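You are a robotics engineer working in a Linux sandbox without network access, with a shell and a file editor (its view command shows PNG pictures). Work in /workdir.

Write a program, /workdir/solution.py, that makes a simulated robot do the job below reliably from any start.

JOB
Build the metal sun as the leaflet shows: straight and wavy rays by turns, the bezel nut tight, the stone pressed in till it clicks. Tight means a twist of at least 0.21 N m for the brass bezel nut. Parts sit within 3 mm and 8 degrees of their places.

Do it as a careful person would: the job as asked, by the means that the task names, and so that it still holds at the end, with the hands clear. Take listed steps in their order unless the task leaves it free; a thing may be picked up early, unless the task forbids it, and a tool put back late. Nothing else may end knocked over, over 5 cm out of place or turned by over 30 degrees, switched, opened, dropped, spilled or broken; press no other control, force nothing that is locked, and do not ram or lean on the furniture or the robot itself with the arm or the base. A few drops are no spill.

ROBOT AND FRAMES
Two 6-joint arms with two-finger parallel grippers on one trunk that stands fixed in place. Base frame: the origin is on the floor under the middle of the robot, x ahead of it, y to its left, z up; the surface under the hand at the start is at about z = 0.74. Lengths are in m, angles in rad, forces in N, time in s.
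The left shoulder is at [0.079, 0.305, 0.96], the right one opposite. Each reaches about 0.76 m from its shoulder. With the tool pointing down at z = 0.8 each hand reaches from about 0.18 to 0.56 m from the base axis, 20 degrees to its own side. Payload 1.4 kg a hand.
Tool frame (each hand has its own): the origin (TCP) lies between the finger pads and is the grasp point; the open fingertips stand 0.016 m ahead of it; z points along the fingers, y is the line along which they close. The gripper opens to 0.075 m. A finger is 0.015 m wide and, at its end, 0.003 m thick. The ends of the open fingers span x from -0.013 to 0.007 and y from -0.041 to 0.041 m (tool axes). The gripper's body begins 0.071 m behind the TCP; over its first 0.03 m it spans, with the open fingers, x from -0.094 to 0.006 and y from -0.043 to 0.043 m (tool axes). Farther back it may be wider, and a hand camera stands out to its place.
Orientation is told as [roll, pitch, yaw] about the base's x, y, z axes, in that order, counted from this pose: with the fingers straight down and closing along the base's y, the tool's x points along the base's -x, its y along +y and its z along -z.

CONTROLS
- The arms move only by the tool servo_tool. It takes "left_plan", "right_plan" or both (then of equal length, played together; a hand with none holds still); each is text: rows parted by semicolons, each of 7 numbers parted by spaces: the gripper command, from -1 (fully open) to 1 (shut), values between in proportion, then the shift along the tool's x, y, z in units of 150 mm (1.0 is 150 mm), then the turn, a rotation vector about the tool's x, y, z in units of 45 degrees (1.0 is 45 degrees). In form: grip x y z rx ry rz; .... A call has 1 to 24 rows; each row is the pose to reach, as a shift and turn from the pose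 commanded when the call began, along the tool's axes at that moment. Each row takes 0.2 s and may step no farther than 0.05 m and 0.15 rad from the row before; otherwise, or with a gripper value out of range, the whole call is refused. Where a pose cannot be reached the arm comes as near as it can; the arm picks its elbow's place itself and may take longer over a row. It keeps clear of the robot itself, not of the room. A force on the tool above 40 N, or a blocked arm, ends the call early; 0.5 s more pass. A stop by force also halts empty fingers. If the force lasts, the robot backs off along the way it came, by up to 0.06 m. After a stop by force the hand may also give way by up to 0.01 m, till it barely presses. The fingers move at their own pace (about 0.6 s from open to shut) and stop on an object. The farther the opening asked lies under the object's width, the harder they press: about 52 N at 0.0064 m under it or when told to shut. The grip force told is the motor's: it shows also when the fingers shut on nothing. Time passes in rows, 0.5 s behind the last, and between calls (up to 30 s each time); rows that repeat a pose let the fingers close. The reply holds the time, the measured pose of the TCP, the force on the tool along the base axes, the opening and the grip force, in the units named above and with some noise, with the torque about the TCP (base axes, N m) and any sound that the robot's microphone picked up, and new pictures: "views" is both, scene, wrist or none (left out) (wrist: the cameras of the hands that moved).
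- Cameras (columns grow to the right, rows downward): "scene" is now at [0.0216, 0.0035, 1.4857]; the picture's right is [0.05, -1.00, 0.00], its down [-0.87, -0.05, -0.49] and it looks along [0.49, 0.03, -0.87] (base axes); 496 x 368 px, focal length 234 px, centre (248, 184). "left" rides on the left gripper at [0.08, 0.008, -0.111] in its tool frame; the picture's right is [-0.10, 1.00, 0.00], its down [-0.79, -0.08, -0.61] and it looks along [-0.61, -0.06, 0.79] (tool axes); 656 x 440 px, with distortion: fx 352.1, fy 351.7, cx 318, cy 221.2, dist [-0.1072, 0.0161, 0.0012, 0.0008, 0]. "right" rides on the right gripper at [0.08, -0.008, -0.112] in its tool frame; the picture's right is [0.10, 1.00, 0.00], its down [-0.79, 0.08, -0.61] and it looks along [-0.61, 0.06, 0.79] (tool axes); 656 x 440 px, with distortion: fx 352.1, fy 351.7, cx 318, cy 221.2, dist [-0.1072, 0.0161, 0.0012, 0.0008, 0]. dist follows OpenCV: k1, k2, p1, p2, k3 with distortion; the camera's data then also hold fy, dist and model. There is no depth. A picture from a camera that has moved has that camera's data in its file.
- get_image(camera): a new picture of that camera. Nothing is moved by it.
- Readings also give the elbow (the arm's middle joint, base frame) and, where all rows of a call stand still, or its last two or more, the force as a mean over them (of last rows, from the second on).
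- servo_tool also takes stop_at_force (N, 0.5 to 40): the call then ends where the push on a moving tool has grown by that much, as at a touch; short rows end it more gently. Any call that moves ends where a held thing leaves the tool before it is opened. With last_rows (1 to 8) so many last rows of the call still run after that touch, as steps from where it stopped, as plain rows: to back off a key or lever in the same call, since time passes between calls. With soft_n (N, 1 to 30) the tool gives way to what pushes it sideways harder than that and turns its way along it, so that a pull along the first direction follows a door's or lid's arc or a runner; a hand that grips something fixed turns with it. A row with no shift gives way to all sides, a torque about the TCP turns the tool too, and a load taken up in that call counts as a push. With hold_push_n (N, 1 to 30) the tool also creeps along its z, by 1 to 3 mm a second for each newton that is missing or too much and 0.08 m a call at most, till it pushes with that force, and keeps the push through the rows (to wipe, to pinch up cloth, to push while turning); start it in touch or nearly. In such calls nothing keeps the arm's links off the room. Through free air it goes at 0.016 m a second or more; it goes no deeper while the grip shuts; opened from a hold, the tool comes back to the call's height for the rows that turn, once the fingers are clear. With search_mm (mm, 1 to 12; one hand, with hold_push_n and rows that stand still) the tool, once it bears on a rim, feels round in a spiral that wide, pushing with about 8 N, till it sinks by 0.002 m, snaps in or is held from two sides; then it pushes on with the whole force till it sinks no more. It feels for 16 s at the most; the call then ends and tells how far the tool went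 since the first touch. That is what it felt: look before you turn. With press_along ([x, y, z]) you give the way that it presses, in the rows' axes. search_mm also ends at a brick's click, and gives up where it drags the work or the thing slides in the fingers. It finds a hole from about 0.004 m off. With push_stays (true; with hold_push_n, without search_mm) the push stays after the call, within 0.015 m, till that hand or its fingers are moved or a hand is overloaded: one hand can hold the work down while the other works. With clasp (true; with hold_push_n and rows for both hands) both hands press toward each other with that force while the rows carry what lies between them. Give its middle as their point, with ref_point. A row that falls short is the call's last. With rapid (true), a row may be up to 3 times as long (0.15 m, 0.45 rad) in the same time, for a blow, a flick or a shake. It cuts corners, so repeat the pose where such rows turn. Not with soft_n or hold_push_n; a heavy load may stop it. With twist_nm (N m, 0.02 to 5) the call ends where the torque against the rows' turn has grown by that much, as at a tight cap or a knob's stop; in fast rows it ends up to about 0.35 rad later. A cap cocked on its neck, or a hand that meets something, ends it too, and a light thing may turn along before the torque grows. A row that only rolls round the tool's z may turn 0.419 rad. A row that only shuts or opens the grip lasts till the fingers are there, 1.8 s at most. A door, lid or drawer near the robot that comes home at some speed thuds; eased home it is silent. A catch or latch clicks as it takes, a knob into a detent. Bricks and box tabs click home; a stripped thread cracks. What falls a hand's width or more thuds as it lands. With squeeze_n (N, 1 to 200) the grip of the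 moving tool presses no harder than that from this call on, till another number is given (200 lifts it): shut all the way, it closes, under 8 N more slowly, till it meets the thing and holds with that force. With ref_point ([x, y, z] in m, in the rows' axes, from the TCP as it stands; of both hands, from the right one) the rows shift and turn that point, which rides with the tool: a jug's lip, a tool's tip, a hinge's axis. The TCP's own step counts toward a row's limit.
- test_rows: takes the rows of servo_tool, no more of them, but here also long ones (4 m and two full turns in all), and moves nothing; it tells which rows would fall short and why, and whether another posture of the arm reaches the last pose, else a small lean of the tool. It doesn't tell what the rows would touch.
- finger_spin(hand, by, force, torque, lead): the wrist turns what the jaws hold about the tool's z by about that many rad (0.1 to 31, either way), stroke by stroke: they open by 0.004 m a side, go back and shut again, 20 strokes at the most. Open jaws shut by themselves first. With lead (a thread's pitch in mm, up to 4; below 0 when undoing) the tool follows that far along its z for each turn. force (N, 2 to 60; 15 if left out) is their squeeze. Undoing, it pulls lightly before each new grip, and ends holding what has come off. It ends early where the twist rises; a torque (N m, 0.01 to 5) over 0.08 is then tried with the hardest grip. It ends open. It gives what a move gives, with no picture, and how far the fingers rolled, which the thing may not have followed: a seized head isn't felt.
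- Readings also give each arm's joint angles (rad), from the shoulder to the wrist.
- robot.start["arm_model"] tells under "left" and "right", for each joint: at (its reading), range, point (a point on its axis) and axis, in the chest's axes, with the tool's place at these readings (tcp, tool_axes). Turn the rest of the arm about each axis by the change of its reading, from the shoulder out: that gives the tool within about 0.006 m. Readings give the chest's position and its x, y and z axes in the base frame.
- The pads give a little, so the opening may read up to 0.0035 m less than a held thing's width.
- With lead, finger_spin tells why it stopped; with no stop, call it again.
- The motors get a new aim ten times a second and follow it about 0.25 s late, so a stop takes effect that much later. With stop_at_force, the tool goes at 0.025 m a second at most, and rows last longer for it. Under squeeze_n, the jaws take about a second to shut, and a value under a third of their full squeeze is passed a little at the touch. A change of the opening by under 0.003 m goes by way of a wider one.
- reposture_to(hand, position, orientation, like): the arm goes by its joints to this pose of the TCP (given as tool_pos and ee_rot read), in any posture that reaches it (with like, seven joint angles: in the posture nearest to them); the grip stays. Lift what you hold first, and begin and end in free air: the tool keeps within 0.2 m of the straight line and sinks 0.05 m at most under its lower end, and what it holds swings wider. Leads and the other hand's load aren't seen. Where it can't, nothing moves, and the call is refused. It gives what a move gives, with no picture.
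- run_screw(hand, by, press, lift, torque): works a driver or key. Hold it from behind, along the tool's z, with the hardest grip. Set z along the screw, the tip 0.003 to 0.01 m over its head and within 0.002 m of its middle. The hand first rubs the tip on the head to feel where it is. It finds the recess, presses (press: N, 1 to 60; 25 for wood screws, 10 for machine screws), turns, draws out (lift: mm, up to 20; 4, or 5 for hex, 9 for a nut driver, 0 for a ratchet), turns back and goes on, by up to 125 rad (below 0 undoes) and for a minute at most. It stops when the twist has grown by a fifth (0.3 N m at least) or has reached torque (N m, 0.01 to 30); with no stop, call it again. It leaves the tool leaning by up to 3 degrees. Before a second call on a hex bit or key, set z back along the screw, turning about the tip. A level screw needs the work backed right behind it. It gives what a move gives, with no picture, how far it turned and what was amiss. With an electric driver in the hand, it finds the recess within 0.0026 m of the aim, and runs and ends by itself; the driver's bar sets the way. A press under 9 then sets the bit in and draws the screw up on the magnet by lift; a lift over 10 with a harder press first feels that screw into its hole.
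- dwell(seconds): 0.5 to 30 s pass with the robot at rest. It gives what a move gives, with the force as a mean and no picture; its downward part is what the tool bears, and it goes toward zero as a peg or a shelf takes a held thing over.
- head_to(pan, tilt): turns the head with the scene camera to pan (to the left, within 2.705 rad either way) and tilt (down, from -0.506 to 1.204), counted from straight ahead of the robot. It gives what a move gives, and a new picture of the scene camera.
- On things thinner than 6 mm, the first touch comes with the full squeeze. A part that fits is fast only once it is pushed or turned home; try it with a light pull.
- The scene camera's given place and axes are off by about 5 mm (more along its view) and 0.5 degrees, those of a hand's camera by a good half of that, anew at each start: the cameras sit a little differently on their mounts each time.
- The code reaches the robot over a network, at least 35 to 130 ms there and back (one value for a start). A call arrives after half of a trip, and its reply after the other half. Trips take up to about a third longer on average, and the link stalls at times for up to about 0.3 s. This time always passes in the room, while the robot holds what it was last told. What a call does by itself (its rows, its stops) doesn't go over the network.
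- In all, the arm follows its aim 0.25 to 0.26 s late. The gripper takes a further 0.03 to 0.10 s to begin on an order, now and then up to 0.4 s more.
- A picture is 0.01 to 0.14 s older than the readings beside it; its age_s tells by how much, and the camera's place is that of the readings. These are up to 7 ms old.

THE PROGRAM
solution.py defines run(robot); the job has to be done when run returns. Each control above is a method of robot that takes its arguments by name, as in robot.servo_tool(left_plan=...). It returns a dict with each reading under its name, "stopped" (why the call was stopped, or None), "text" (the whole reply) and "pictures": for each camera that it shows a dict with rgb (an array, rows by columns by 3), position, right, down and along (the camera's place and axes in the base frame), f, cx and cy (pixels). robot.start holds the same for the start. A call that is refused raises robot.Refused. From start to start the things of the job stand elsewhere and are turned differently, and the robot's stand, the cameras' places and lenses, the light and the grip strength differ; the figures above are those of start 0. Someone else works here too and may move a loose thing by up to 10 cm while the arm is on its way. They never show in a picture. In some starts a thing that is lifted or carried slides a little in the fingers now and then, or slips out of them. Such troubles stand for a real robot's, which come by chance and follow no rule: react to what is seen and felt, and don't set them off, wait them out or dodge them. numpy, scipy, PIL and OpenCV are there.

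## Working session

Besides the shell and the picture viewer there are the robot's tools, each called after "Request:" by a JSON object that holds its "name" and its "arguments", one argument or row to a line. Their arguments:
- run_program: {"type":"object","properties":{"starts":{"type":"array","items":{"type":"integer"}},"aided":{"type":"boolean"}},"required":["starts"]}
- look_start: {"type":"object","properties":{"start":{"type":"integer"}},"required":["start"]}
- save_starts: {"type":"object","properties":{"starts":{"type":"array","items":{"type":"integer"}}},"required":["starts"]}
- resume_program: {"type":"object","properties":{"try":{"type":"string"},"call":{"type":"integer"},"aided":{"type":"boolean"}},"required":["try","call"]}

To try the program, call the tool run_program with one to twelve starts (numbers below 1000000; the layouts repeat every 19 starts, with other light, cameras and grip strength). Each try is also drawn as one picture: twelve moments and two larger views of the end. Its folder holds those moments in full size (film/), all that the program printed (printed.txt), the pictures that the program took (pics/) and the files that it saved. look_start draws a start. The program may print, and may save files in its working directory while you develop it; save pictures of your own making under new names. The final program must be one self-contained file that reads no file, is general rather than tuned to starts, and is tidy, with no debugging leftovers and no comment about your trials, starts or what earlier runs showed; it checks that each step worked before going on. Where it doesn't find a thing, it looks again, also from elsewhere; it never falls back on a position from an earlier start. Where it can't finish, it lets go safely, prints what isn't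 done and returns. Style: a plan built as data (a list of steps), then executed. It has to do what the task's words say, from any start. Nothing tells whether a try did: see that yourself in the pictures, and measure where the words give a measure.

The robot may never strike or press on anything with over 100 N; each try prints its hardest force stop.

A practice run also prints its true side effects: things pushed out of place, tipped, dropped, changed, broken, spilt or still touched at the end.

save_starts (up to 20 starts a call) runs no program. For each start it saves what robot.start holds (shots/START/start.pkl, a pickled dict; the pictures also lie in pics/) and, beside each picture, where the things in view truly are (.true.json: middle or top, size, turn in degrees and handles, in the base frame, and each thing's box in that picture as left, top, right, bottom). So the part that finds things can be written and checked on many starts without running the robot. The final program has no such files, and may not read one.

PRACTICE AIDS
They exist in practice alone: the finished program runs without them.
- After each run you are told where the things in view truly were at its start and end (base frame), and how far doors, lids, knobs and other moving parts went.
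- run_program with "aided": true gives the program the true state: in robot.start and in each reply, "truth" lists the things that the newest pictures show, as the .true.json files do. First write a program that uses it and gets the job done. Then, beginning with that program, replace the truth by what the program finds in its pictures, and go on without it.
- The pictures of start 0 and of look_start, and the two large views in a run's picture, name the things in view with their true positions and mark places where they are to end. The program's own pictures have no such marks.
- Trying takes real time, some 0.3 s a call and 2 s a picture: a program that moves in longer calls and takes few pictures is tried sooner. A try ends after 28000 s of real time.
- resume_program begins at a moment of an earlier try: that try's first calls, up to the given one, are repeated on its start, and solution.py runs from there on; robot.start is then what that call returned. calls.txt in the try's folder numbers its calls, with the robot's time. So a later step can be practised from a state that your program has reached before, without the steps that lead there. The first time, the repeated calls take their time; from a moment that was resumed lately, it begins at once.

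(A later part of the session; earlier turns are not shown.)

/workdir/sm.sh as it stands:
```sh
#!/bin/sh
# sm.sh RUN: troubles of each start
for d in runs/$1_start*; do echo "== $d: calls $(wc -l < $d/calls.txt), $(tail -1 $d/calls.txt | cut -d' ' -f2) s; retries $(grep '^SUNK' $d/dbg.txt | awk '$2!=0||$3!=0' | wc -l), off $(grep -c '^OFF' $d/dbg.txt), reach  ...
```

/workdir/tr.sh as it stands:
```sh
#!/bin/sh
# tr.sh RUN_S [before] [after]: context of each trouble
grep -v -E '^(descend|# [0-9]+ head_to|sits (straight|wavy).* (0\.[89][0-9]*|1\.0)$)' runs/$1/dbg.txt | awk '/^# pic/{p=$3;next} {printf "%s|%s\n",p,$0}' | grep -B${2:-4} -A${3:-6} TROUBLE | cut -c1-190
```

Request:
{"name": "run_program", "arguments": {
  "starts": [39,52,55,56,38,40,41,42,43,44,45,46],
  "aided": true
}}

```text
start 39: the program ran to its end; ended at 1775 s after 900 calls; force stops 0; side effects: none; picture: runs/027_start39/film.png
truly, at the start (base frame, m): sun hub middle [0.452, -0.028, 0.754], turned 58.0 degrees; straight brass ray middle [0.543, 0.252, 0.745], turned -95.0 degrees; wavy copper ray middle [0.624, -0.157, 0.745], turned -68.0 degrees; straight brass ray middle [0.507, -0.261, 0.745], turned -90.0 degrees; wavy copper ray middle [0.419, 0.079, 0.745], turned -13.0 degrees; straight brass ray middle [0.602, 0.214, 0.745], turned 107.0 degrees; wavy copper ray middle [0.425, -0.347, 0.745], turned -154.0 degrees; straight brass ray middle [0.634, -0.041, 0.745], turned -56.0 degrees; wavy copper ray middle [0.692, 0.15, 0.745], turned 103.0 degrees; straight brass ray middle [0.586, 0.073, 0.745], turned 1.0 degrees; wavy copper ray middle [0.524, -0.129, 0.745], turned 5.0 degrees; copper face plate middle [0.421, 0.32, 0.747], turned -13.0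 degrees; brass bezel nut middle [0.509, -0.409, 0.748], turned 141.0 degrees; turquoise centre stone middle [0.681, -0.306, 0.748], turned 167.0 degrees; polish tin middle [0.52, 0.675, 0.748], turned -98.0 degrees
truly, at the end (base frame, m): sun hub middle [0.495, -0.323, 0.754], turned -7.0 degrees; straight brass ray middle [0.511, -0.396, 0.745], turned -76.0 degrees; wavy copper ray middle [0.425, -0.317, 0.745], turned 175.0 degrees; straight brass ray middle [0.57, -0.331, 0.745], turned -5.0 degrees; wavy copper ray middle [0.468, -0.388, 0.745], turned -112.0 degrees; straight brass ray middle [0.43, -0.361, 0.745], turned -148.0 degrees; wavy copper ray middle [0.479, -0.254, 0.745], turned 102.0 degrees; straight brass ray middle [0.526, -0.253, 0.745], turned 66.0 degrees; wavy copper ray middle [0.548, -0.369, 0.745], turned -40.0 degrees; straight brass ray middle [0.438, -0.273, 0.745], turned 139.0 degrees; wavy copper ray middle [0.556, -0.287, 0.745], turned 30.0 degrees; copper face plate middle [0.494, -0.322, 0.755], turned 71.0 degrees; brass bezel nut middle [0.495, -0.323, 0.769], turned 97.0 degrees; turquoise centre stone middle [0.495, -0.323, 0.781], turned 19.0 degrees
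The sun is built: the nut is tightened with 0.34 N m, and the stone has clicked.

start 52: the program ran to its end; ended at 1870 s after 949 calls; force stops 0; side effects: none; picture: runs/027_start52/film.png
truly, at the start (base frame, m): sun hub middle [0.551, 0.164, 0.754], turned -120.0 degrees; straight brass ray middle [0.436, 0.437, 0.745], turned 16.0 degrees; wavy copper ray middle [0.644, -0.068, 0.745], turned -105.0 degrees; straight brass ray middle [0.431, -0.026, 0.745], turned 161.0 degrees; wavy copper ray middle [0.441, 0.344, 0.745], turned 115.0 degrees; wavy copper ray middle [0.424, 0.113, 0.745], turned -138.0 degrees; straight brass ray middle [0.632, 0.038, 0.745], turned 105.0 degrees; wavy copper ray middle [0.688, 0.207, 0.745], turned 92.0 degrees; straight brass ray middle [0.556, 0.332, 0.745], turned 47.0 degrees; wavy copper ray middle [0.456, 0.039, 0.745], turned -165.0 degrees; copper face plate middle [0.532, 0.577, 0.747], turned 60.0 degrees; brass bezel nut middle [0.423, -0.206, 0.748], turned -135.0 degrees
truly, at the end (base frame, m): sun hub middle [0.5, 0.292, 0.754], turned -79.0 degrees; straight brass ray middle [0.517, 0.219, 0.745], turned -76.0 degrees; wavy copper ray middle [0.485, 0.362, 0.745], turned 102.0 degrees; straight brass ray middle [0.436, 0.254, 0.745], turned -148.0 degrees; wavy copper ray middle [0.553, 0.246, 0.745], turned -40.0 degrees; straight brass ray middle [0.576, 0.285, 0.745], turned -5.0 degrees; wavy copper ray middle [0.431, 0.298, 0.745], turned 176.0 degrees; straight brass ray middle [0.531, 0.362, 0.745], turned 66.0 degrees; wavy copper ray middle [0.473, 0.228, 0.745], turned -112.0 degrees; straight brass ray middle [0.444, 0.342, 0.745], turned 139.0 degrees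; wavy copper ray middle [0.561, 0.328, 0.745], turned 31.0 degrees; copper face plate middle [0.5, 0.292, 0.755], turned 18.0 degrees; brass bezel nut middle [0.5, 0.292, 0.769], turned -127.0 degrees; turquoise centre stone middle [0.5, 0.292, 0.781], turned 100.0 degrees
truly, parts that move: teal mailer lid flap turns from 90 (shut) to 0 (open) degrees: -0 at the start, -0 to -0 on the way, -0 at the end
The sun is built: the nut is tightened with 0.36 N m, and the stone has clicked.

start 55: the program ran to its end; ended at 2020 s after 977 calls; force stops 0; side effects: none; picture: runs/027_start55/film.png
truly, at the start (base frame, m): sun hub middle [0.503, 0.105, 0.754], turned -124.0 degrees; straight brass ray middle [0.419, 0.41, 0.745], turned 58.0 degrees; wavy copper ray middle [0.611, -0.085, 0.745], turned -83.0 degrees; straight brass ray middle [0.421, -0.059, 0.745], turned -81.0 degrees; wavy copper ray middle [0.417, 0.279, 0.745], turned -180.0 degrees; straight brass ray middle [0.507, 0.345, 0.745], turned -87.0 degrees; wavy copper ray middle [0.376, 0.049, 0.745], turned -57.0 degrees; straight brass ray middle [0.703, -0.103, 0.745], turned 35.0 degrees; wavy copper ray middle [0.62, 0.364, 0.745], turned 128.0 degrees; straight brass ray middle [0.415, 0.225, 0.745], turned 12.0 degrees; wavy copper ray middle [0.622, 0.032, 0.745], turned -70.0 degrees; copper face plate middle [0.556, 0.539, 0.747], turned -81.0 degrees; brass bezel nut middle [0.412, -0.154, 0.748], turned 67.0 degrees; turquoise centre stone middle [0.484, -0.153, 0.748], turned 11.0 degrees
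truly, at the end (base frame, m): sun hub middle [0.479, 0.146, 0.754], turned -100.0 degrees; straight brass ray middle [0.427, 0.092, 0.745], turned -133.0 degrees; wavy copper ray middle [0.529, 0.197, 0.745], turned 45.0 degrees; straight brass ray middle [0.412, 0.179, 0.745], turned 155.0 degrees; wavy copper ray middle [0.446, 0.208, 0.745], turned 119.0 degrees; straight brass ray middle [0.491, 0.221, 0.745], turned 81.0 degrees; wavy copper ray middle [0.41, 0.133, 0.745], turned -169.0 degrees; straight brass ray middle [0.555, 0.158, 0.745], turned 9.0 degrees; wavy copper ray middle [0.543, 0.115, 0.745], turned -26.0 degrees; straight brass ray middle [0.514, 0.079, 0.745], turned -61.0 degrees; wavy copper ray middle [0.47, 0.077, 0.745], turned -97.0 degrees; copper face plate middle [0.48, 0.146, 0.755], turned -127.0 degrees; brass bezel nut middle [0.479, 0.146, 0.769], turned 40.0 degrees; turquoise centre stone middle [0.479, 0.146, 0.781], turned -124.0 degrees
truly, parts that move: teal mailer lid flap turns from 90 (shut) to 0 (open) degrees: -0 at the start, -0 to -0 on the way, -0 at the end
Trouble (set the hub where it can be worked on): the wavy ray isn't where it should be.
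The sun is built: the nut is tightened with 0.32 N m, and the stone has clicked.

start 56: the program ran to its end; ended at 1805 s after 910 calls; force stops 0; side effects: none; picture: runs/027_start56/film.png
truly, at the start (base frame, m): sun hub middle [0.5, -0.019, 0.754], turned 137.0 degrees; straight brass ray middle [0.322, 0.185, 0.745], turned 146.0 degrees; wavy copper ray middle [0.608, -0.212, 0.745], turned -72.0 degrees; straight brass ray middle [0.375, -0.146, 0.745], turned -100.0 degrees; wavy copper ray middle [0.318, 0.064, 0.745], turned 51.0 degrees; straight brass ray middle [0.544, 0.215, 0.745], turned -69.0 degrees; wavy copper ray middle [0.369, -0.259, 0.745], turned 69.0 degrees; straight brass ray middle [0.601, -0.06, 0.745], turned 103.0 degrees; wavy copper ray middle [0.644, 0.265, 0.745], turned -99.0 degrees; straight brass ray middle [0.485, 0.16, 0.745], turned 94.0 degrees; wavy copper ray middle [0.443, -0.219, 0.745], turned -106.0 degrees; copper face plate middle [0.374, 0.361, 0.747], turned -152.0 degrees; brass bezel nut middle [0.387, -0.42, 0.748], turned -65.0 degrees; turquoise centre stone middle [0.574, -0.316, 0.748], turned 164.0 degrees; polish tin middle [0.42, 0.675, 0.748], turned -98.0 degrees
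truly, at the end (base frame, m): sun hub middle [0.448, -0.396, 0.754], turned -91.0 degrees; straight brass ray middle [0.448, -0.32, 0.745], turned 91.0 degrees; wavy copper ray middle [0.516, -0.417, 0.745], turned -18.0 degrees; straight brass ray middle [0.492, -0.456, 0.745], turned -53.0 degrees; wavy copper ray middle [0.489, -0.338, 0.745], turned 54.0 degrees; straight brass ray middle [0.377, -0.373, 0.745], turned 164.0 degrees; wavy copper ray middle [0.449, -0.466, 0.745], turned -88.0 degrees; straight brass ray middle [0.404, -0.457, 0.745], turned -124.0 degrees; wavy copper ray middle [0.382, -0.419, 0.745], turned -160.0 degrees; straight brass ray middle [0.521, -0.373, 0.745], turned 18.0 degrees; wavy copper ray middle [0.406, -0.34, 0.745], turned 127.0 degrees; copper face plate middle [0.448, -0.396, 0.755], turned -89.0 degrees; brass bezel nut middle [0.448, -0.396, 0.769], turned 73.0 degrees; turquoise centre stone middle [0.448, -0.396, 0.781], turned -16.0 degrees; polish tin middle [0.42, 0.675, 0.748], turned -98.0 degrees
truly, parts that move: teal mailer lid flap turns from 90 (shut) to 0 (open) degrees: -0 at the start, -0 to -0 on the way, -0 at the end
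Trouble (put the face plate on): the face plate has slipped out of the fingers.
The sun is built: the nut is tightened with 0.34 N m, and the stone has clicked.

start 38: the program ran to its end; ended at 2094 s after 1006 calls; force stops 0; side effects: none; picture: runs/027_start38/film.png
truly, at the start (base frame, m): sun hub middle [0.376, -0.014, 0.754], turned -94.0 degrees; straight brass ray middle [0.403, 0.302, 0.745], turned 90.0 degrees; wavy copper ray middle [0.457, -0.265, 0.745], turned -83.0 degrees; straight brass ray middle [0.385, -0.243, 0.745], turned -91.0 degrees; wavy copper ray middle [0.41, 0.126, 0.745], turned -173.0 degrees; straight brass ray middle [0.57, -0.011, 0.745], turned -114.0 degrees; wavy copper ray middle [0.306, -0.234, 0.745], turned -67.0 degrees; straight brass ray middle [0.61, -0.128, 0.745], turned -112.0 degrees; wavy copper ray middle [0.585, 0.107, 0.745], turned 6.0 degrees; straight brass ray middle [0.454, -0.023, 0.745], turned -88.0 degrees; wavy copper ray middle [0.379, -0.143, 0.745], turned 29.0 degrees; copper face plate middle [0.467, 0.47, 0.747], turned 27.0 degrees; brass bezel nut middle [0.447, -0.344, 0.748], turned -73.0 degrees; turquoise centre stone middle [0.395, -0.454, 0.748], turned 55.0 degrees; polish tin middle [0.42, 0.675, 0.748], turned -98.0 degrees
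truly, at the end (base frame, m): sun hub middle [0.405, -0.069, 0.754], turned 48.0 degrees; straight brass ray middle [0.412, 0.007, 0.745], turned 85.0 degrees; wavy copper ray middle [0.337, -0.086, 0.745], turned -166.0 degrees; straight brass ray middle [0.478, -0.053, 0.745], turned 14.0 degrees; wavy copper ray middle [0.451, -0.015, 0.745], turned 49.0 degrees; straight brass ray middle [0.335, -0.039, 0.745], turned 157.0 degrees; wavy copper ray middle [0.4, -0.139, 0.745], turned -94.0 degrees; straight brass ray middle [0.443, -0.133, 0.745], turned -58.0 degrees; wavy copper ray middle [0.368, -0.008, 0.745], turned 121.0 degrees; straight brass ray middle [0.356, -0.126, 0.745], turned -130.0 degrees; wavy copper ray middle [0.469, -0.096, 0.745], turned -22.0 degrees; copper face plate middle [0.405, -0.069, 0.755], turned 122.0 degrees; turquoise centre stone middle [0.405, -0.069, 0.781], turned 103.0 degrees; polish tin middle [0.42, 0.675, 0.748], turned -98.0 degrees
truly, parts that move: teal mailer lid flap turns from 90 (shut) to 0 (open) degrees: -0 at the start, -0 to -0 on the way, -0 at the end
Trouble (put a straight ray into pocket 1): the straight ray has slipped out of the fingers.
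Trouble (put a straight ray into pocket 1): the left arm refused a move: row 1 steps farther than a row can; nothing moved.
Trouble (put a straight ray into pocket 1): the left arm refused a move: row 1 steps farther than a row can; nothing moved.
Trouble (put a wavy ray into pocket 10): the wavy ray has slipped out of the fingers.
The sun is built: the nut is tightened with 0.35 N m, and the stone has clicked.

start 40: the program ran to its end; ended at 1693 s after 844 calls; force stops 0; side effects: none; picture: runs/027_start40/film.png
truly, at the start (base frame, m): sun hub middle [0.439, 0.04, 0.754], turned 52.0 degrees; straight brass ray middle [0.309, 0.098, 0.745], turned -35.0 degrees; wavy copper ray middle [0.482, -0.088, 0.745], turned 9.0 degrees; straight brass ray middle [0.32, -0.083, 0.745], turned -142.0 degrees; wavy copper ray middle [0.408, 0.176, 0.745], turned -167.0 degrees; straight brass ray middle [0.575, 0.264, 0.745], turned -35.0 degrees; wavy copper ray middle [0.356, -0.168, 0.745], turned 157.0 degrees; straight brass ray middle [0.589, -0.008, 0.745], turned -176.0 degrees; wavy copper ray middle [0.586, 0.083, 0.745], turned -116.0 degrees; straight brass ray middle [0.494, 0.247, 0.745], turned 81.0 degrees; wavy copper ray middle [0.567, -0.085, 0.745], turned -65.0 degrees; copper face plate middle [0.37, 0.293, 0.747], turned -72.0 degrees; brass bezel nut middle [0.405, -0.325, 0.748], turned -18.0 degrees; turquoise centre stone middle [0.455, -0.294, 0.748], turned -88.0 degrees
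truly, at the end (base frame, m): sun hub middle [0.388, 0.379, 0.754], turned 110.0 degrees; straight brass ray middle [0.369, 0.306, 0.745], turned -103.0 degrees; wavy copper ray middle [0.458, 0.384, 0.745], turned 5.0 degrees; straight brass ray middle [0.447, 0.427, 0.745], turned 40.0 degrees; wavy copper ray middle [0.335, 0.334, 0.745], turned -139.0 degrees; straight brass ray middle [0.451, 0.339, 0.745], turned -31.0 degrees; wavy copper ray middle [0.328, 0.416, 0.745], turned 149.0 degrees; straight brass ray middle [0.361, 0.45, 0.745], turned 112.0 degrees; wavy copper ray middle [0.415, 0.314, 0.745], turned -67.0 degrees; straight brass ray middle [0.313, 0.374, 0.745], turned -175.0 degrees; wavy copper ray middle [0.405, 0.448, 0.745], turned 76.0 degrees; copper face plate middle [0.388, 0.379, 0.755], turned 147.0 degrees; brass bezel nut middle [0.388, 0.379, 0.769], turned 41.0 degrees; turquoise centre stone middle [0.388, 0.379, 0.781], turned 7.0 degrees; polish tin middle [0.42, 0.725, 0.748], turned -98.0 degrees
truly, parts that move: teal mailer lid flap turns from 90 (shut) to 0 (open) degrees: -0 at the start, -0 to -0 on the way, -0 at the end
Trouble (put a wavy ray into pocket 6): the wavy ray isn't where it should be.
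The sun is built: the nut is tightened with 0.32 N m, and the stone has clicked.

start 41: the program ran to its end; ended at 1898 s after 944 calls; force stops 0; side effects: none; picture: runs/027_start41/film.png
truly, at the start (base frame, m): sun hub middle [0.475, 0.182, 0.754], turned -80.0 degrees; straight brass ray middle [0.354, 0.332, 0.745], turned 97.0 degrees; wavy copper ray middle [0.549, -0.134, 0.745], turned -10.0 degrees; straight brass ray middle [0.354, 0.007, 0.745], turned 66.0 degrees; wavy copper ray middle [0.474, 0.381, 0.745], turned 88.0 degrees; straight brass ray middle [0.593, 0.361, 0.745], turned -153.0 degrees; wavy copper ray middle [0.434, -0.089, 0.745], turned 18.0 degrees; straight brass ray middle [0.564, -0.022, 0.745], turned 157.0 degrees; wavy copper ray middle [0.626, 0.217, 0.745], turned 77.0 degrees; straight brass ray middle [0.485, 0.273, 0.745], turned 17.0 degrees; wavy copper ray middle [0.595, 0.075, 0.745], turned -27.0 degrees; copper face plate middle [0.472, 0.504, 0.747], turned -42.0 degrees; brass bezel nut middle [0.419, -0.157, 0.748], turned 159.0 degrees; turquoise centre stone middle [0.447, -0.24, 0.748], turned -113.0 degrees
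truly, at the end (base frame, m): sun hub middle [0.452, 0.191, 0.754], turned -73.0 degrees; straight brass ray middle [0.476, 0.263, 0.745], turned 72.0 degrees; wavy copper ray middle [0.509, 0.233, 0.745], turned 37.0 degrees; straight brass ray middle [0.391, 0.235, 0.745], turned 146.0 degrees; wavy copper ray middle [0.43, 0.258, 0.745], turned 109.0 degrees; straight brass ray middle [0.476, 0.12, 0.745], turned -71.0 degrees; wavy copper ray middle [0.51, 0.15, 0.745], turned -35.0 degrees; straight brass ray middle [0.528, 0.191, 0.745], turned 1.0 degrees; wavy copper ray middle [0.432, 0.124, 0.745], turned -106.0 degrees; straight brass ray middle [0.392, 0.147, 0.745], turned -142.0 degrees; wavy copper ray middle [0.382, 0.19, 0.745], turned -178.0 degrees; copper face plate middle [0.452, 0.191, 0.755], turned -97.0 degrees; brass bezel nut middle [0.452, 0.191, 0.769], turned -27.0 degrees; turquoise centre stone middle [0.452, 0.191, 0.781], turned 138.0 degrees
truly, parts that move: teal mailer lid flap turns from 90 (shut) to 0 (open) degrees: -0 at the start, -0 to -0 on the way, -0 at the end
Trouble (put a straight ray into pocket 3): the straight ray isn't where it should be.
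The sun is built: the nut is tightened with 0.36 N m, and the stone has clicked.

start 42: the program ran to its end; ended at 1761 s after 896 calls; force stops 0; side effects: none; picture: runs/027_start42/film.png
truly, at the start (base frame, m): sun hub middle [0.462, -0.072, 0.754], turned 88.0 degrees; straight brass ray middle [0.34, -0.061, 0.745], turned -156.0 degrees; wavy copper ray middle [0.559, -0.166, 0.745], turned 72.0 degrees; straight brass ray middle [0.34, -0.283, 0.745], turned 41.0 degrees; wavy copper ray middle [0.408, 0.048, 0.745], turned 151.0 degrees; straight brass ray middle [0.428, 0.172, 0.745], turned 89.0 degrees; wavy copper ray middle [0.313, -0.194, 0.745], turned 158.0 degrees; straight brass ray middle [0.618, -0.097, 0.745], turned 4.0 degrees; wavy copper ray middle [0.623, 0.023, 0.745], turned 101.0 degrees; straight brass ray middle [0.518, 0.04, 0.745], turned 66.0 degrees; wavy copper ray middle [0.471, -0.187, 0.745], turned -129.0 degrees; copper face plate middle [0.461, 0.334, 0.747], turned -111.0 degrees; brass bezel nut middle [0.469, -0.435, 0.748], turned -102.0 degrees; turquoise centre stone middle [0.606, -0.405, 0.748], turned -131.0 degrees; polish tin middle [0.42, 0.625, 0.748], turned -98.0 degrees; teal mailer lid flap middle [0.45, 0.733, 0.741], turned to -0.0 degrees (shut 90.0, open 0.0)
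truly, at the end (base frame, m): sun hub middle [0.426, -0.396, 0.754], turned -165.0 degrees; straight brass ray middle [0.355, -0.417, 0.745], turned -163.0 degrees; wavy copper ray middle [0.467, -0.454, 0.745], turned -54.0 degrees; straight brass ray middle [0.424, -0.471, 0.745], turned -90.0 degrees; wavy copper ray middle [0.384, -0.452, 0.745], turned -127.0 degrees; straight brass ray middle [0.384, -0.333, 0.745], turned 125.0 degrees; wavy copper ray middle [0.36, -0.374, 0.745], turned 161.0 degrees; straight brass ray middle [0.474, -0.336, 0.745], turned 52.0 degrees; wavy copper ray middle [0.495, -0.376, 0.745], turned 16.0 degrees; straight brass ray middle [0.498, -0.422, 0.745], turned -19.0 degrees; wavy copper ray middle [0.429, -0.325, 0.745], turned 88.0 degrees; copper face plate middle [0.427, -0.396, 0.755], turned 175.0 degrees; brass bezel nut middle [0.426, -0.396, 0.769], turned 32.0 degrees; turquoise centre stone middle [0.426, -0.396, 0.781], turned -98.0 degrees; polish tin middle [0.42, 0.625, 0.748], turned -98.0 degrees
truly, parts that move: teal mailer lid flap turns from 90 (shut) to 0 (open) degrees: -0 at the start, -0 to -0 on the way, -0 at the end
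Trouble (put a straight ray into pocket 7): the straight ray isn't where it should be.
The sun is built: the nut is tightened with 0.37 N m, and the stone has clicked.

start 43: the program ran to its end; ended at 1658 s after 826 calls; force stops 0; side effects: none; picture: runs/027_start43/film.png
truly, at the start (base frame, m): sun hub middle [0.591, 0.013, 0.754], turned -148.0 degrees; straight brass ray middle [0.419, 0.306, 0.745], turned 99.0 degrees; wavy copper ray middle [0.565, -0.117, 0.745], turned -105.0 degrees; straight brass ray middle [0.352, -0.128, 0.745], turned -109.0 degrees; wavy copper ray middle [0.406, 0.144, 0.745], turned 11.0 degrees; straight brass ray middle [0.539, 0.296, 0.745], turned 97.0 degrees; wavy copper ray middle [0.432, -0.036, 0.745], turned 18.0 degrees; straight brass ray middle [0.617, -0.181, 0.745], turned 83.0 degrees; wavy copper ray middle [0.646, 0.267, 0.745], turned 178.0 degrees; straight brass ray middle [0.449, 0.043, 0.745], turned -20.0 degrees; wavy copper ray middle [0.423, -0.135, 0.745], turned -85.0 degrees; copper face plate middle [0.493, 0.493, 0.747], turned 2.0 degrees; brass bezel nut middle [0.611, -0.292, 0.748], turned -17.0 degrees; turquoise centre stone middle [0.488, -0.186, 0.748], turned 118.0 degrees
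truly, at the end (base frame, m): sun hub middle [0.419, -0.324, 0.754], turned -136.0 degrees; straight brass ray middle [0.454, -0.391, 0.745], turned -61.0 degrees; wavy copper ray middle [0.351, -0.337, 0.745], turned -169.0 degrees; straight brass ray middle [0.352, -0.291, 0.745], turned 155.0 degrees; wavy copper ray middle [0.483, -0.355, 0.745], turned -26.0 degrees; straight brass ray middle [0.495, -0.313, 0.745], turned 9.0 degrees; wavy copper ray middle [0.41, -0.394, 0.745], turned -97.0 degrees; straight brass ray middle [0.432, -0.249, 0.745], turned 81.0 degrees; wavy copper ray middle [0.47, -0.273, 0.745], turned 45.0 degrees; straight brass ray middle [0.367, -0.378, 0.745], turned -133.0 degrees; wavy copper ray middle [0.386, -0.262, 0.745], turned 118.0 degrees; copper face plate middle [0.419, -0.324, 0.755], turned 103.0 degrees; brass bezel nut middle [0.419, -0.324, 0.769], turned -25.0 degrees; turquoise centre stone middle [0.419, -0.324, 0.781], turned 109.0 degrees
truly, parts that move: teal mailer lid flap turns from 90 (shut) to 0 (open) degrees: -0 at the start, -0 to -0 on the way, -0 at the end
Trouble (start the bezel nut on the stud): the bezel nut has slipped out of the fingers.
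The sun is built: the nut is tightened with 0.35 N m, and the stone has clicked.

start 44: the program ran to its end; ended at 1884 s after 949 calls; force stops 0; side effects: none; picture: runs/027_start44/film.png
truly, at the start (base frame, m): sun hub middle [0.448, 0.051, 0.754], turned 13.0 degrees; straight brass ray middle [0.327, 0.045, 0.745], turned 9.0 degrees; wavy copper ray middle [0.573, -0.062, 0.745], turned -80.0 degrees; straight brass ray middle [0.404, -0.104, 0.745], turned 90.0 degrees; wavy copper ray middle [0.406, 0.302, 0.745], turned 79.0 degrees; straight brass ray middle [0.53, 0.243, 0.745], turned 163.0 degrees; wavy copper ray middle [0.311, -0.096, 0.745], turned -141.0 degrees; straight brass ray middle [0.59, -0.163, 0.745], turned 69.0 degrees; wavy copper ray middle [0.549, 0.341, 0.745], turned 75.0 degrees; straight brass ray middle [0.332, 0.15, 0.745], turned 53.0 degrees; wavy copper ray middle [0.449, -0.167, 0.745], turned -89.0 degrees; copper face plate middle [0.442, 0.434, 0.747], turned 95.0 degrees; brass bezel nut middle [0.429, -0.264, 0.748], turned -74.0 degrees; turquoise centre stone middle [0.431, -0.377, 0.748], turned 148.0 degrees; polish tin middle [0.42, 0.725, 0.748], turned -98.0 degrees
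truly, at the end (base frame, m): sun hub middle [0.487, 0.112, 0.754], turned -135.0 degrees; straight brass ray middle [0.561, 0.125, 0.745], turned 11.0 degrees; wavy copper ray middle [0.418, 0.098, 0.745], turned -168.0 degrees; straight brass ray middle [0.419, 0.144, 0.745], turned 156.0 degrees; wavy copper ray middle [0.55, 0.082, 0.745], turned -25.0 degrees; straight brass ray middle [0.497, 0.186, 0.745], turned 83.0 degrees; wavy copper ray middle [0.453, 0.173, 0.745], turned 119.0 degrees; straight brass ray middle [0.435, 0.057, 0.745], turned -133.0 degrees; wavy copper ray middle [0.535, 0.163, 0.745], turned 47.0 degrees; straight brass ray middle [0.522, 0.044, 0.745], turned -62.0 degrees; wavy copper ray middle [0.478, 0.042, 0.745], turned -97.0 degrees; copper face plate middle [0.487, 0.111, 0.755], turned 51.0 degrees; brass bezel nut middle [0.487, 0.112, 0.769], turned 76.0 degrees; turquoise centre stone middle [0.487, 0.112, 0.781], turned -165.0 degrees; polish tin middle [0.42, 0.725, 0.748], turned -98.0 degrees
truly, parts that move: teal mailer lid flap turns from 90 (shut) to 0 (open) degrees: -0 at the start, -0 to -0 on the way, -0 at the end
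The sun is built: the nut is tightened with 0.35 N m, and the stone has clicked.

start 45: the program ran to its end; ended at 1650 s after 833 calls; force stops 0; side effects: none; picture: runs/027_start45/film.png
truly, at the start (base frame, m): sun hub middle [0.547, 0.078, 0.754], turned 77.0 degrees; straight brass ray middle [0.417, 0.173, 0.745], turned -79.0 degrees; wavy copper ray middle [0.634, -0.165, 0.745], turned 132.0 degrees; straight brass ray middle [0.536, -0.036, 0.745], turned 24.0 degrees; wavy copper ray middle [0.428, 0.277, 0.745], turned -30.0 degrees; straight brass ray middle [0.504, 0.183, 0.745], turned -1.0 degrees; wavy copper ray middle [0.42, -0.037, 0.745], turned -158.0 degrees; straight brass ray middle [0.655, -0.092, 0.745], turned -165.0 degrees; wavy copper ray middle [0.685, 0.255, 0.745], turned 30.0 degrees; straight brass ray middle [0.564, 0.294, 0.745], turned -99.0 degrees; wavy copper ray middle [0.525, -0.15, 0.745], turned -74.0 degrees; copper face plate middle [0.494, 0.42, 0.747], turned -109.0 degrees; brass bezel nut middle [0.447, -0.144, 0.748], turned -84.0 degrees; turquoise centre stone middle [0.654, -0.281, 0.748], turned 61.0 degrees
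truly, at the end (base frame, m): sun hub middle [0.485, -0.31, 0.754], turned 67.0 degrees; straight brass ray middle [0.41, -0.305, 0.745], turned 177.0 degrees; wavy copper ray middle [0.426, -0.348, 0.745], turned -147.0 degrees; straight brass ray middle [0.55, -0.27, 0.745], turned 32.0 degrees; wavy copper ray middle [0.503, -0.377, 0.745], turned -75.0 degrees; straight brass ray middle [0.457, -0.379, 0.745], turned -111.0 degrees; wavy copper ray middle [0.43, -0.264, 0.745], turned 140.0 degrees; straight brass ray middle [0.467, -0.236, 0.745], turned 104.0 degrees; wavy copper ray middle [0.555, -0.314, 0.745], turned -3.0 degrees; straight brass ray middle [0.542, -0.358, 0.745], turned -39.0 degrees; wavy copper ray middle [0.511, -0.244, 0.745], turned 68.0 degrees; copper face plate middle [0.485, -0.31, 0.755], turned -24.0 degrees; brass bezel nut middle [0.485, -0.31, 0.769], turned 173.0 degrees; turquoise centre stone middle [0.485, -0.31, 0.781], turned 74.0 degrees
The sun is built: the nut is tightened with 0.34 N m, and the stone has clicked.

start 46: the program ran to its end; ended at 2367 s after 1105 calls; force stops 0; side effects: none; picture: runs/027_start46/film.png
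truly, at the start (base frame, m): sun hub middle [0.419, 0.101, 0.754], turned -171.0 degrees; straight brass ray middle [0.377, 0.363, 0.745], turned -16.0 degrees; wavy copper ray middle [0.61, -0.097, 0.745], turned -73.0 degrees; straight brass ray middle [0.427, -0.032, 0.745], turned 89.0 degrees; wavy copper ray middle [0.428, 0.261, 0.745], turned -66.0 degrees; straight brass ray middle [0.533, 0.37, 0.745], turned 87.0 degrees; wavy copper ray middle [0.313, -0.133, 0.745], turned -112.0 degrees; straight brass ray middle [0.585, 0.033, 0.745], turned -33.0 degrees; wavy copper ray middle [0.56, 0.212, 0.745], turned -151.0 degrees; straight brass ray middle [0.472, 0.408, 0.745], turned -83.0 degrees; wavy copper ray middle [0.514, 0.05, 0.745], turned -88.0 degrees; copper face plate middle [0.724, 0.453, 0.747], turned -142.0 degrees; brass bezel nut middle [0.384, -0.118, 0.748], turned -2.0 degrees; turquoise centre stone middle [0.438, -0.287, 0.748], turned -143.0 degrees
truly, at the end (base frame, m): sun hub middle [0.446, 0.216, 0.754], turned -147.0 degrees; straight brass ray middle [0.509, 0.259, 0.745], turned 35.0 degrees; wavy copper ray middle [0.516, 0.215, 0.745], turned 0.0 degrees; straight brass ray middle [0.421, 0.145, 0.745], turned -108.0 degrees; wavy copper ray middle [0.469, 0.283, 0.745], turned 71.0 degrees; straight brass ray middle [0.371, 0.218, 0.745], turned 180.0 degrees; wavy copper ray middle [0.467, 0.149, 0.745], turned -72.0 degrees; straight brass ray middle [0.506, 0.17, 0.745], turned -36.0 degrees; wavy copper ray middle [0.39, 0.258, 0.745], turned 144.0 degrees; straight brass ray middle [0.425, 0.288, 0.745], turned 107.0 degrees; wavy copper ray middle [0.389, 0.175, 0.745], turned -144.0 degrees; copper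 face plate middle [0.446, 0.216, 0.755], turned -132.0 degrees; brass bezel nut middle [0.446, 0.216, 0.769], turned 142.0 degrees; turquoise centre stone middle [0.446, 0.216, 0.781], turned -109.0 degrees
Trouble (put a straight ray into pocket 7): not seated: straight ray.
Trouble (put a straight ray into pocket 7): the straight ray has slipped out of the fingers.
The sun is built: the nut is tightened with 0.33 N m, and the stone has clicked.
```

```bash
cd /workdir && sh sm.sh 027 | grep == ; sh tr.sh 027_start38 10 5 | grep -v dwell | head -60
```

```text
== runs/027_start38: calls 1004, 2094.1 s; retries 2, off 0, reach 2
== runs/027_start39: calls 900, 1774.9 s; retries 0, off 0, reach 0
== runs/027_start40: calls 844, 1693.2 s; retries 0, off 0, reach 0
== runs/027_start41: calls 944, 1898.5 s; retries 0, off 0, reach 0
== runs/027_start42: calls 896, 1761.4 s; retries 1, off 0, reach 0
== runs/027_start43: calls 826, 1657.7 s; retries 0, off 0, reach 0
== runs/027_start44: calls 949, 1884.0 s; retries 4, off 0, reach 0
== runs/027_start45: calls 833, 1650.4 s; retries 0, off 0, reach 0
== runs/027_start46: calls 1105, 2366.7 s; retries 0, off 0, reach 0
== runs/027_start52: calls 949, 1869.5 s; retries 1, off 0, reach 0
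== runs/027_start55: calls 977, 2019.6 s; retries 0, off 0, reach 0
== runs/027_start56: calls 910, 1804.8 s; retries 0, off 0, reach 0
125|measure r hub [397.7 -67.8 739.5   0.   -0.1 160.5] 0.99
125|===== put a straight ray into pocket 1 125
125|# 127 reposture_to None {}
125|survey 14 [ -8.1 -11.5] []
132|measure r straight [ 376.8 -216.2  739.6    0.    -0.   -91.6] 0.94
132|take r straight 0 0.4 0.018 0.0173
132|carry [0.74  0.039 0.    0.   ]
132|# 138 servo_tool stopped in row 15 (right hand): the held thing left the tool; the commanded pose is now the measured one {}
132|TROUBLE the straight ray has slipped out of the fingers
132|===== put a straight ray into pocket 1 138
132|# 143 reposture_to None {}
132|survey 14 [ -8.1 -13. ] ['straight']
151|astray? straight 245 0.83 [ 358. -145.  752.] 173 | 225 0.78 [ 359. -144.  756.] 174 | 225 0.75 [ 358. -146.  751.] 169 | 220 0.75 [ 358. -144.  757.] 172
151|ADOPT straight [ 357.9 -145.2  752.3 -111.7  136.1   -8. ] 174 astray 
151|# 153 reposture_to None {}
151|# 154 servo_tool None {'left hand out of reach, approached as far as the arm can': "row 10 (row 10: the arm would meet the robot's body; short by 0.011 m and 0.052 rad)"}
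151|# 155 reposture_to None {}
151|TROUBLE the left arm refused a move: row 1 steps farther than a row can; nothing moved
151|===== put a straight ray into pocket 1 155
151|# 157 reposture_to None {}
151|survey 14 [ -9.1 -13.1] []
151|# 159 servo_tool None {'left hand out of reach, approached as far as the arm can': "row 9 (row 9: the arm would meet the robot's body; short by 0.004 m and 0.017 rad)"}
151|# 160 reposture_to None {}
151|TROUBLE the left arm refused a move: row 1 steps farther than a row can; nothing moved
151|===== put a straight ray into pocket 1 160
151|# 162 reposture_to None {}
151|survey 14 [ -8.6 -12.2] []
167|measure astray straight [ 358.  -150.1  751.  -111.1  135.2   -8.3] 0.77
--
620|sun [-2.1  2.4 -0.4  0.5  0.1 -0.5] 0.98 4028
620|===== put a wavy ray into pocket 10 620
620|# 622 reposture_to None {}
620|survey 5 [-7.  -7.4] []
626|measure l wavy [557.7 101.4 739.8  -0.1   0.1   5.2] 0.98
626|take l wavy 24 0.0 0.02 0.0192
626|carry [0.235 0.019 0.    0.   ]
626|# 630 servo_tool stopped in row 9 (left hand): the held thing left the tool; the commanded pose is now the measured one {}
626|TROUBLE the wavy ray has slipped out of the fingers
626|===== put a wavy ray into pocket 10 630
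626|# 635 reposture_to None {}
626|survey 5 [-12.1  -9.4] ['wavy']
640|sun [ 3.1 -0.9 -0.4  0.2 -0.1 -0.3] 0.96 4214
```

```bash
cd /workdir && for s in 55 40 41 42; do echo "--- $s"; sh tr.sh 027_start$s 4 8 | grep -v -E 'dwell|reposture'; done; echo "--- 46"; sh tr.sh 027_start46 22 12 | grep -v -E 'dwell|reposture' | head -50
```

```text
--- 55
55|measure r wavy [612.9 -60.4 740.2   0.    0.1 -80.7] 0.98
55|rake r wavy [632. -67. 755.] [ 532. -107.  755.] 29.99999999999999
62|TROUBLE the wavy ray isn't where it should be
62|===== set the hub where it can be worked on 62
62|survey 14 [-9.6 -8.6] ['wavy']
71|astray? wavy 391 0.98 [675.  -7. 740.] 0 | 391 0.98 [676.  -9. 740.] 0 | 64 0.46 [675.  -9. 748.] 88 | 60 0.44 [675.  -7. 747.] 88
71|ADOPT wavy [674.7  -7.2 739.7  -0.3   0.2 -76.9] 0  
--- 40
396|===== put a wavy ray into pocket 6 396
396|survey 7 [ 6.4 -1.4] []
402|TROUBLE the wavy ray isn't where it should be
402|===== put a wavy ray into pocket 6 402
402|survey 7 [ 5.  -0.2] ['wavy']
409|sun [-0.2  2.5 -0.6  0.2 -0.1 -0.3] 0.98 3498
415|astray? wavy 414 0.97 [488.  13. 740.] 0 | 414 0.97 [489.  14. 741.] 1 | 37 0.42 [487.  14. 751.] 79 | 37 0.38 [475.  22. 746.] 172
--- 41
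154|===== put a straight ray into pocket 3 154
154|survey 13 [-15.3  -5.1] []
162|TROUBLE the straight ray isn't where it should be
162|===== put a straight ray into pocket 3 162
162|survey 13 [-14.9  -6.8] ['straight']
169|sun [-1.   1.1 -0.5  0.   0.1  0.1] 0.97 1460
--- 42
247|===== put a straight ray into pocket 7 247
247|survey 11 [6.8 1.9] []
254|TROUBLE the straight ray isn't where it should be
254|===== put a straight ray into pocket 7 254
254|survey 11 [7.2 2.6] ['straight']
261|sun [-0.4  0.6 -0.3  0.   0.2 -0.1] 0.93 1837
267|astray? straight 235 0.93 [595. -56. 741.] 0 | 233 0.92 [594. -55. 742.] 0 | 150 0.85 [596. -54. 748.] 175 | 149 0.83 [595. -56. 749.] 178
--- 46
277|measure l straight [441.5 -61.2 738.9   0.1   0.1  88.4] 0.98
277|take l straight 12 0.4 0.018 0.0174
277|carry [0.285 0.046 0.    0.   ]
285|held straight [ 0.2  0.1  0.  -0.  -0.  -0.1] 0.71 250 278
285|sun [ 2.5  0.2 -1.2  0.   0.2  0.2] 0.92 775
285|MISS [ 2.8 -2.9 17.5 -0.3  0.4 -0.5]
288|held straight [ 0.3  0.2  1.2  0.   1.3 -0.2] 0.78 208 244
288|sun [-1.3 -1.3 -0.1  0.2  0.  -0.2] 0.93 822
288|MISS [-1.9 -0.4 11.3  0.4  1.4 -0.1]
291|held straight [ 0.6  0.1 -0.   0.   0.  -0.2] 0.69 217 240
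291|sun [-0.   0.2  0.3  0.  -0.  -0. ] 0.95 786
291|MISS [ 0.4  0.   8.2  0.1 -1.4  0.2]
291|SUNK 0.0 0.0 8.2 6.8 [0.2, 1.1, 4.3]
297|sun [-1.8  2.5  0.3 -0.3  0.5  0.2] 0.87 1945
297|sits straight [-0.3  0.6  0.5 -0.3 -0.3  1.1] 0.4
300|sun [ 0.3 -2.2  0.4 -0.  -0.6 -0.2] 0.88 2306
300|sits straight [-1.5  0.6 -0.1 -0.2 -0.3  1.5] 0.53
300|TROUBLE not seated: straight ray
300|===== put a straight ray into pocket 7 300
300|survey 10 [20.4 -6.3] ['straight']
306|sun [-1.   0.9 -0.2  0.2 -0.  -0. ] 0.92 1964
315|astray? straight 
321|astray? straight 
327|astray? straight 
335|astray? straight 410 0.84 [449. 170. 744.] 15 | 409 0.84 [449. 170. 742.] 15 | 276 0.75 [451. 169. 749.] 164 | 275 0.75 [451. 169. 751.] 164
335|ADOPT straight [ 449.   169.5  743.6   -8.6   15.6 -100.2] 16 astray 
338|measure astray straight [ 450.3  171.4  743.4   -9.6   15.9 -100.1] 0.89
338|take l straight 0 0.0 0.0193 0.0185
338|put away straight 0 [395.   60.  744.8   0.    0.  -40. ]
338|carry [0.172 0.041 0.    0.002]
338|# 342 servo_tool stopped in row 10 (left hand): the held thing left the tool; the commanded pose is now the measured one {}
338|TROUBLE the straight ray has slipped out of the fingers
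338|===== put a straight ray into pocket 7 342
338|survey 11 [20.3 -6.1] ['straight']
352|sun [-0.3  1.  -0.7  0.4  0.1 -0. ] 0.95 2002
361|astray? straight 
367|astray? straight 
```

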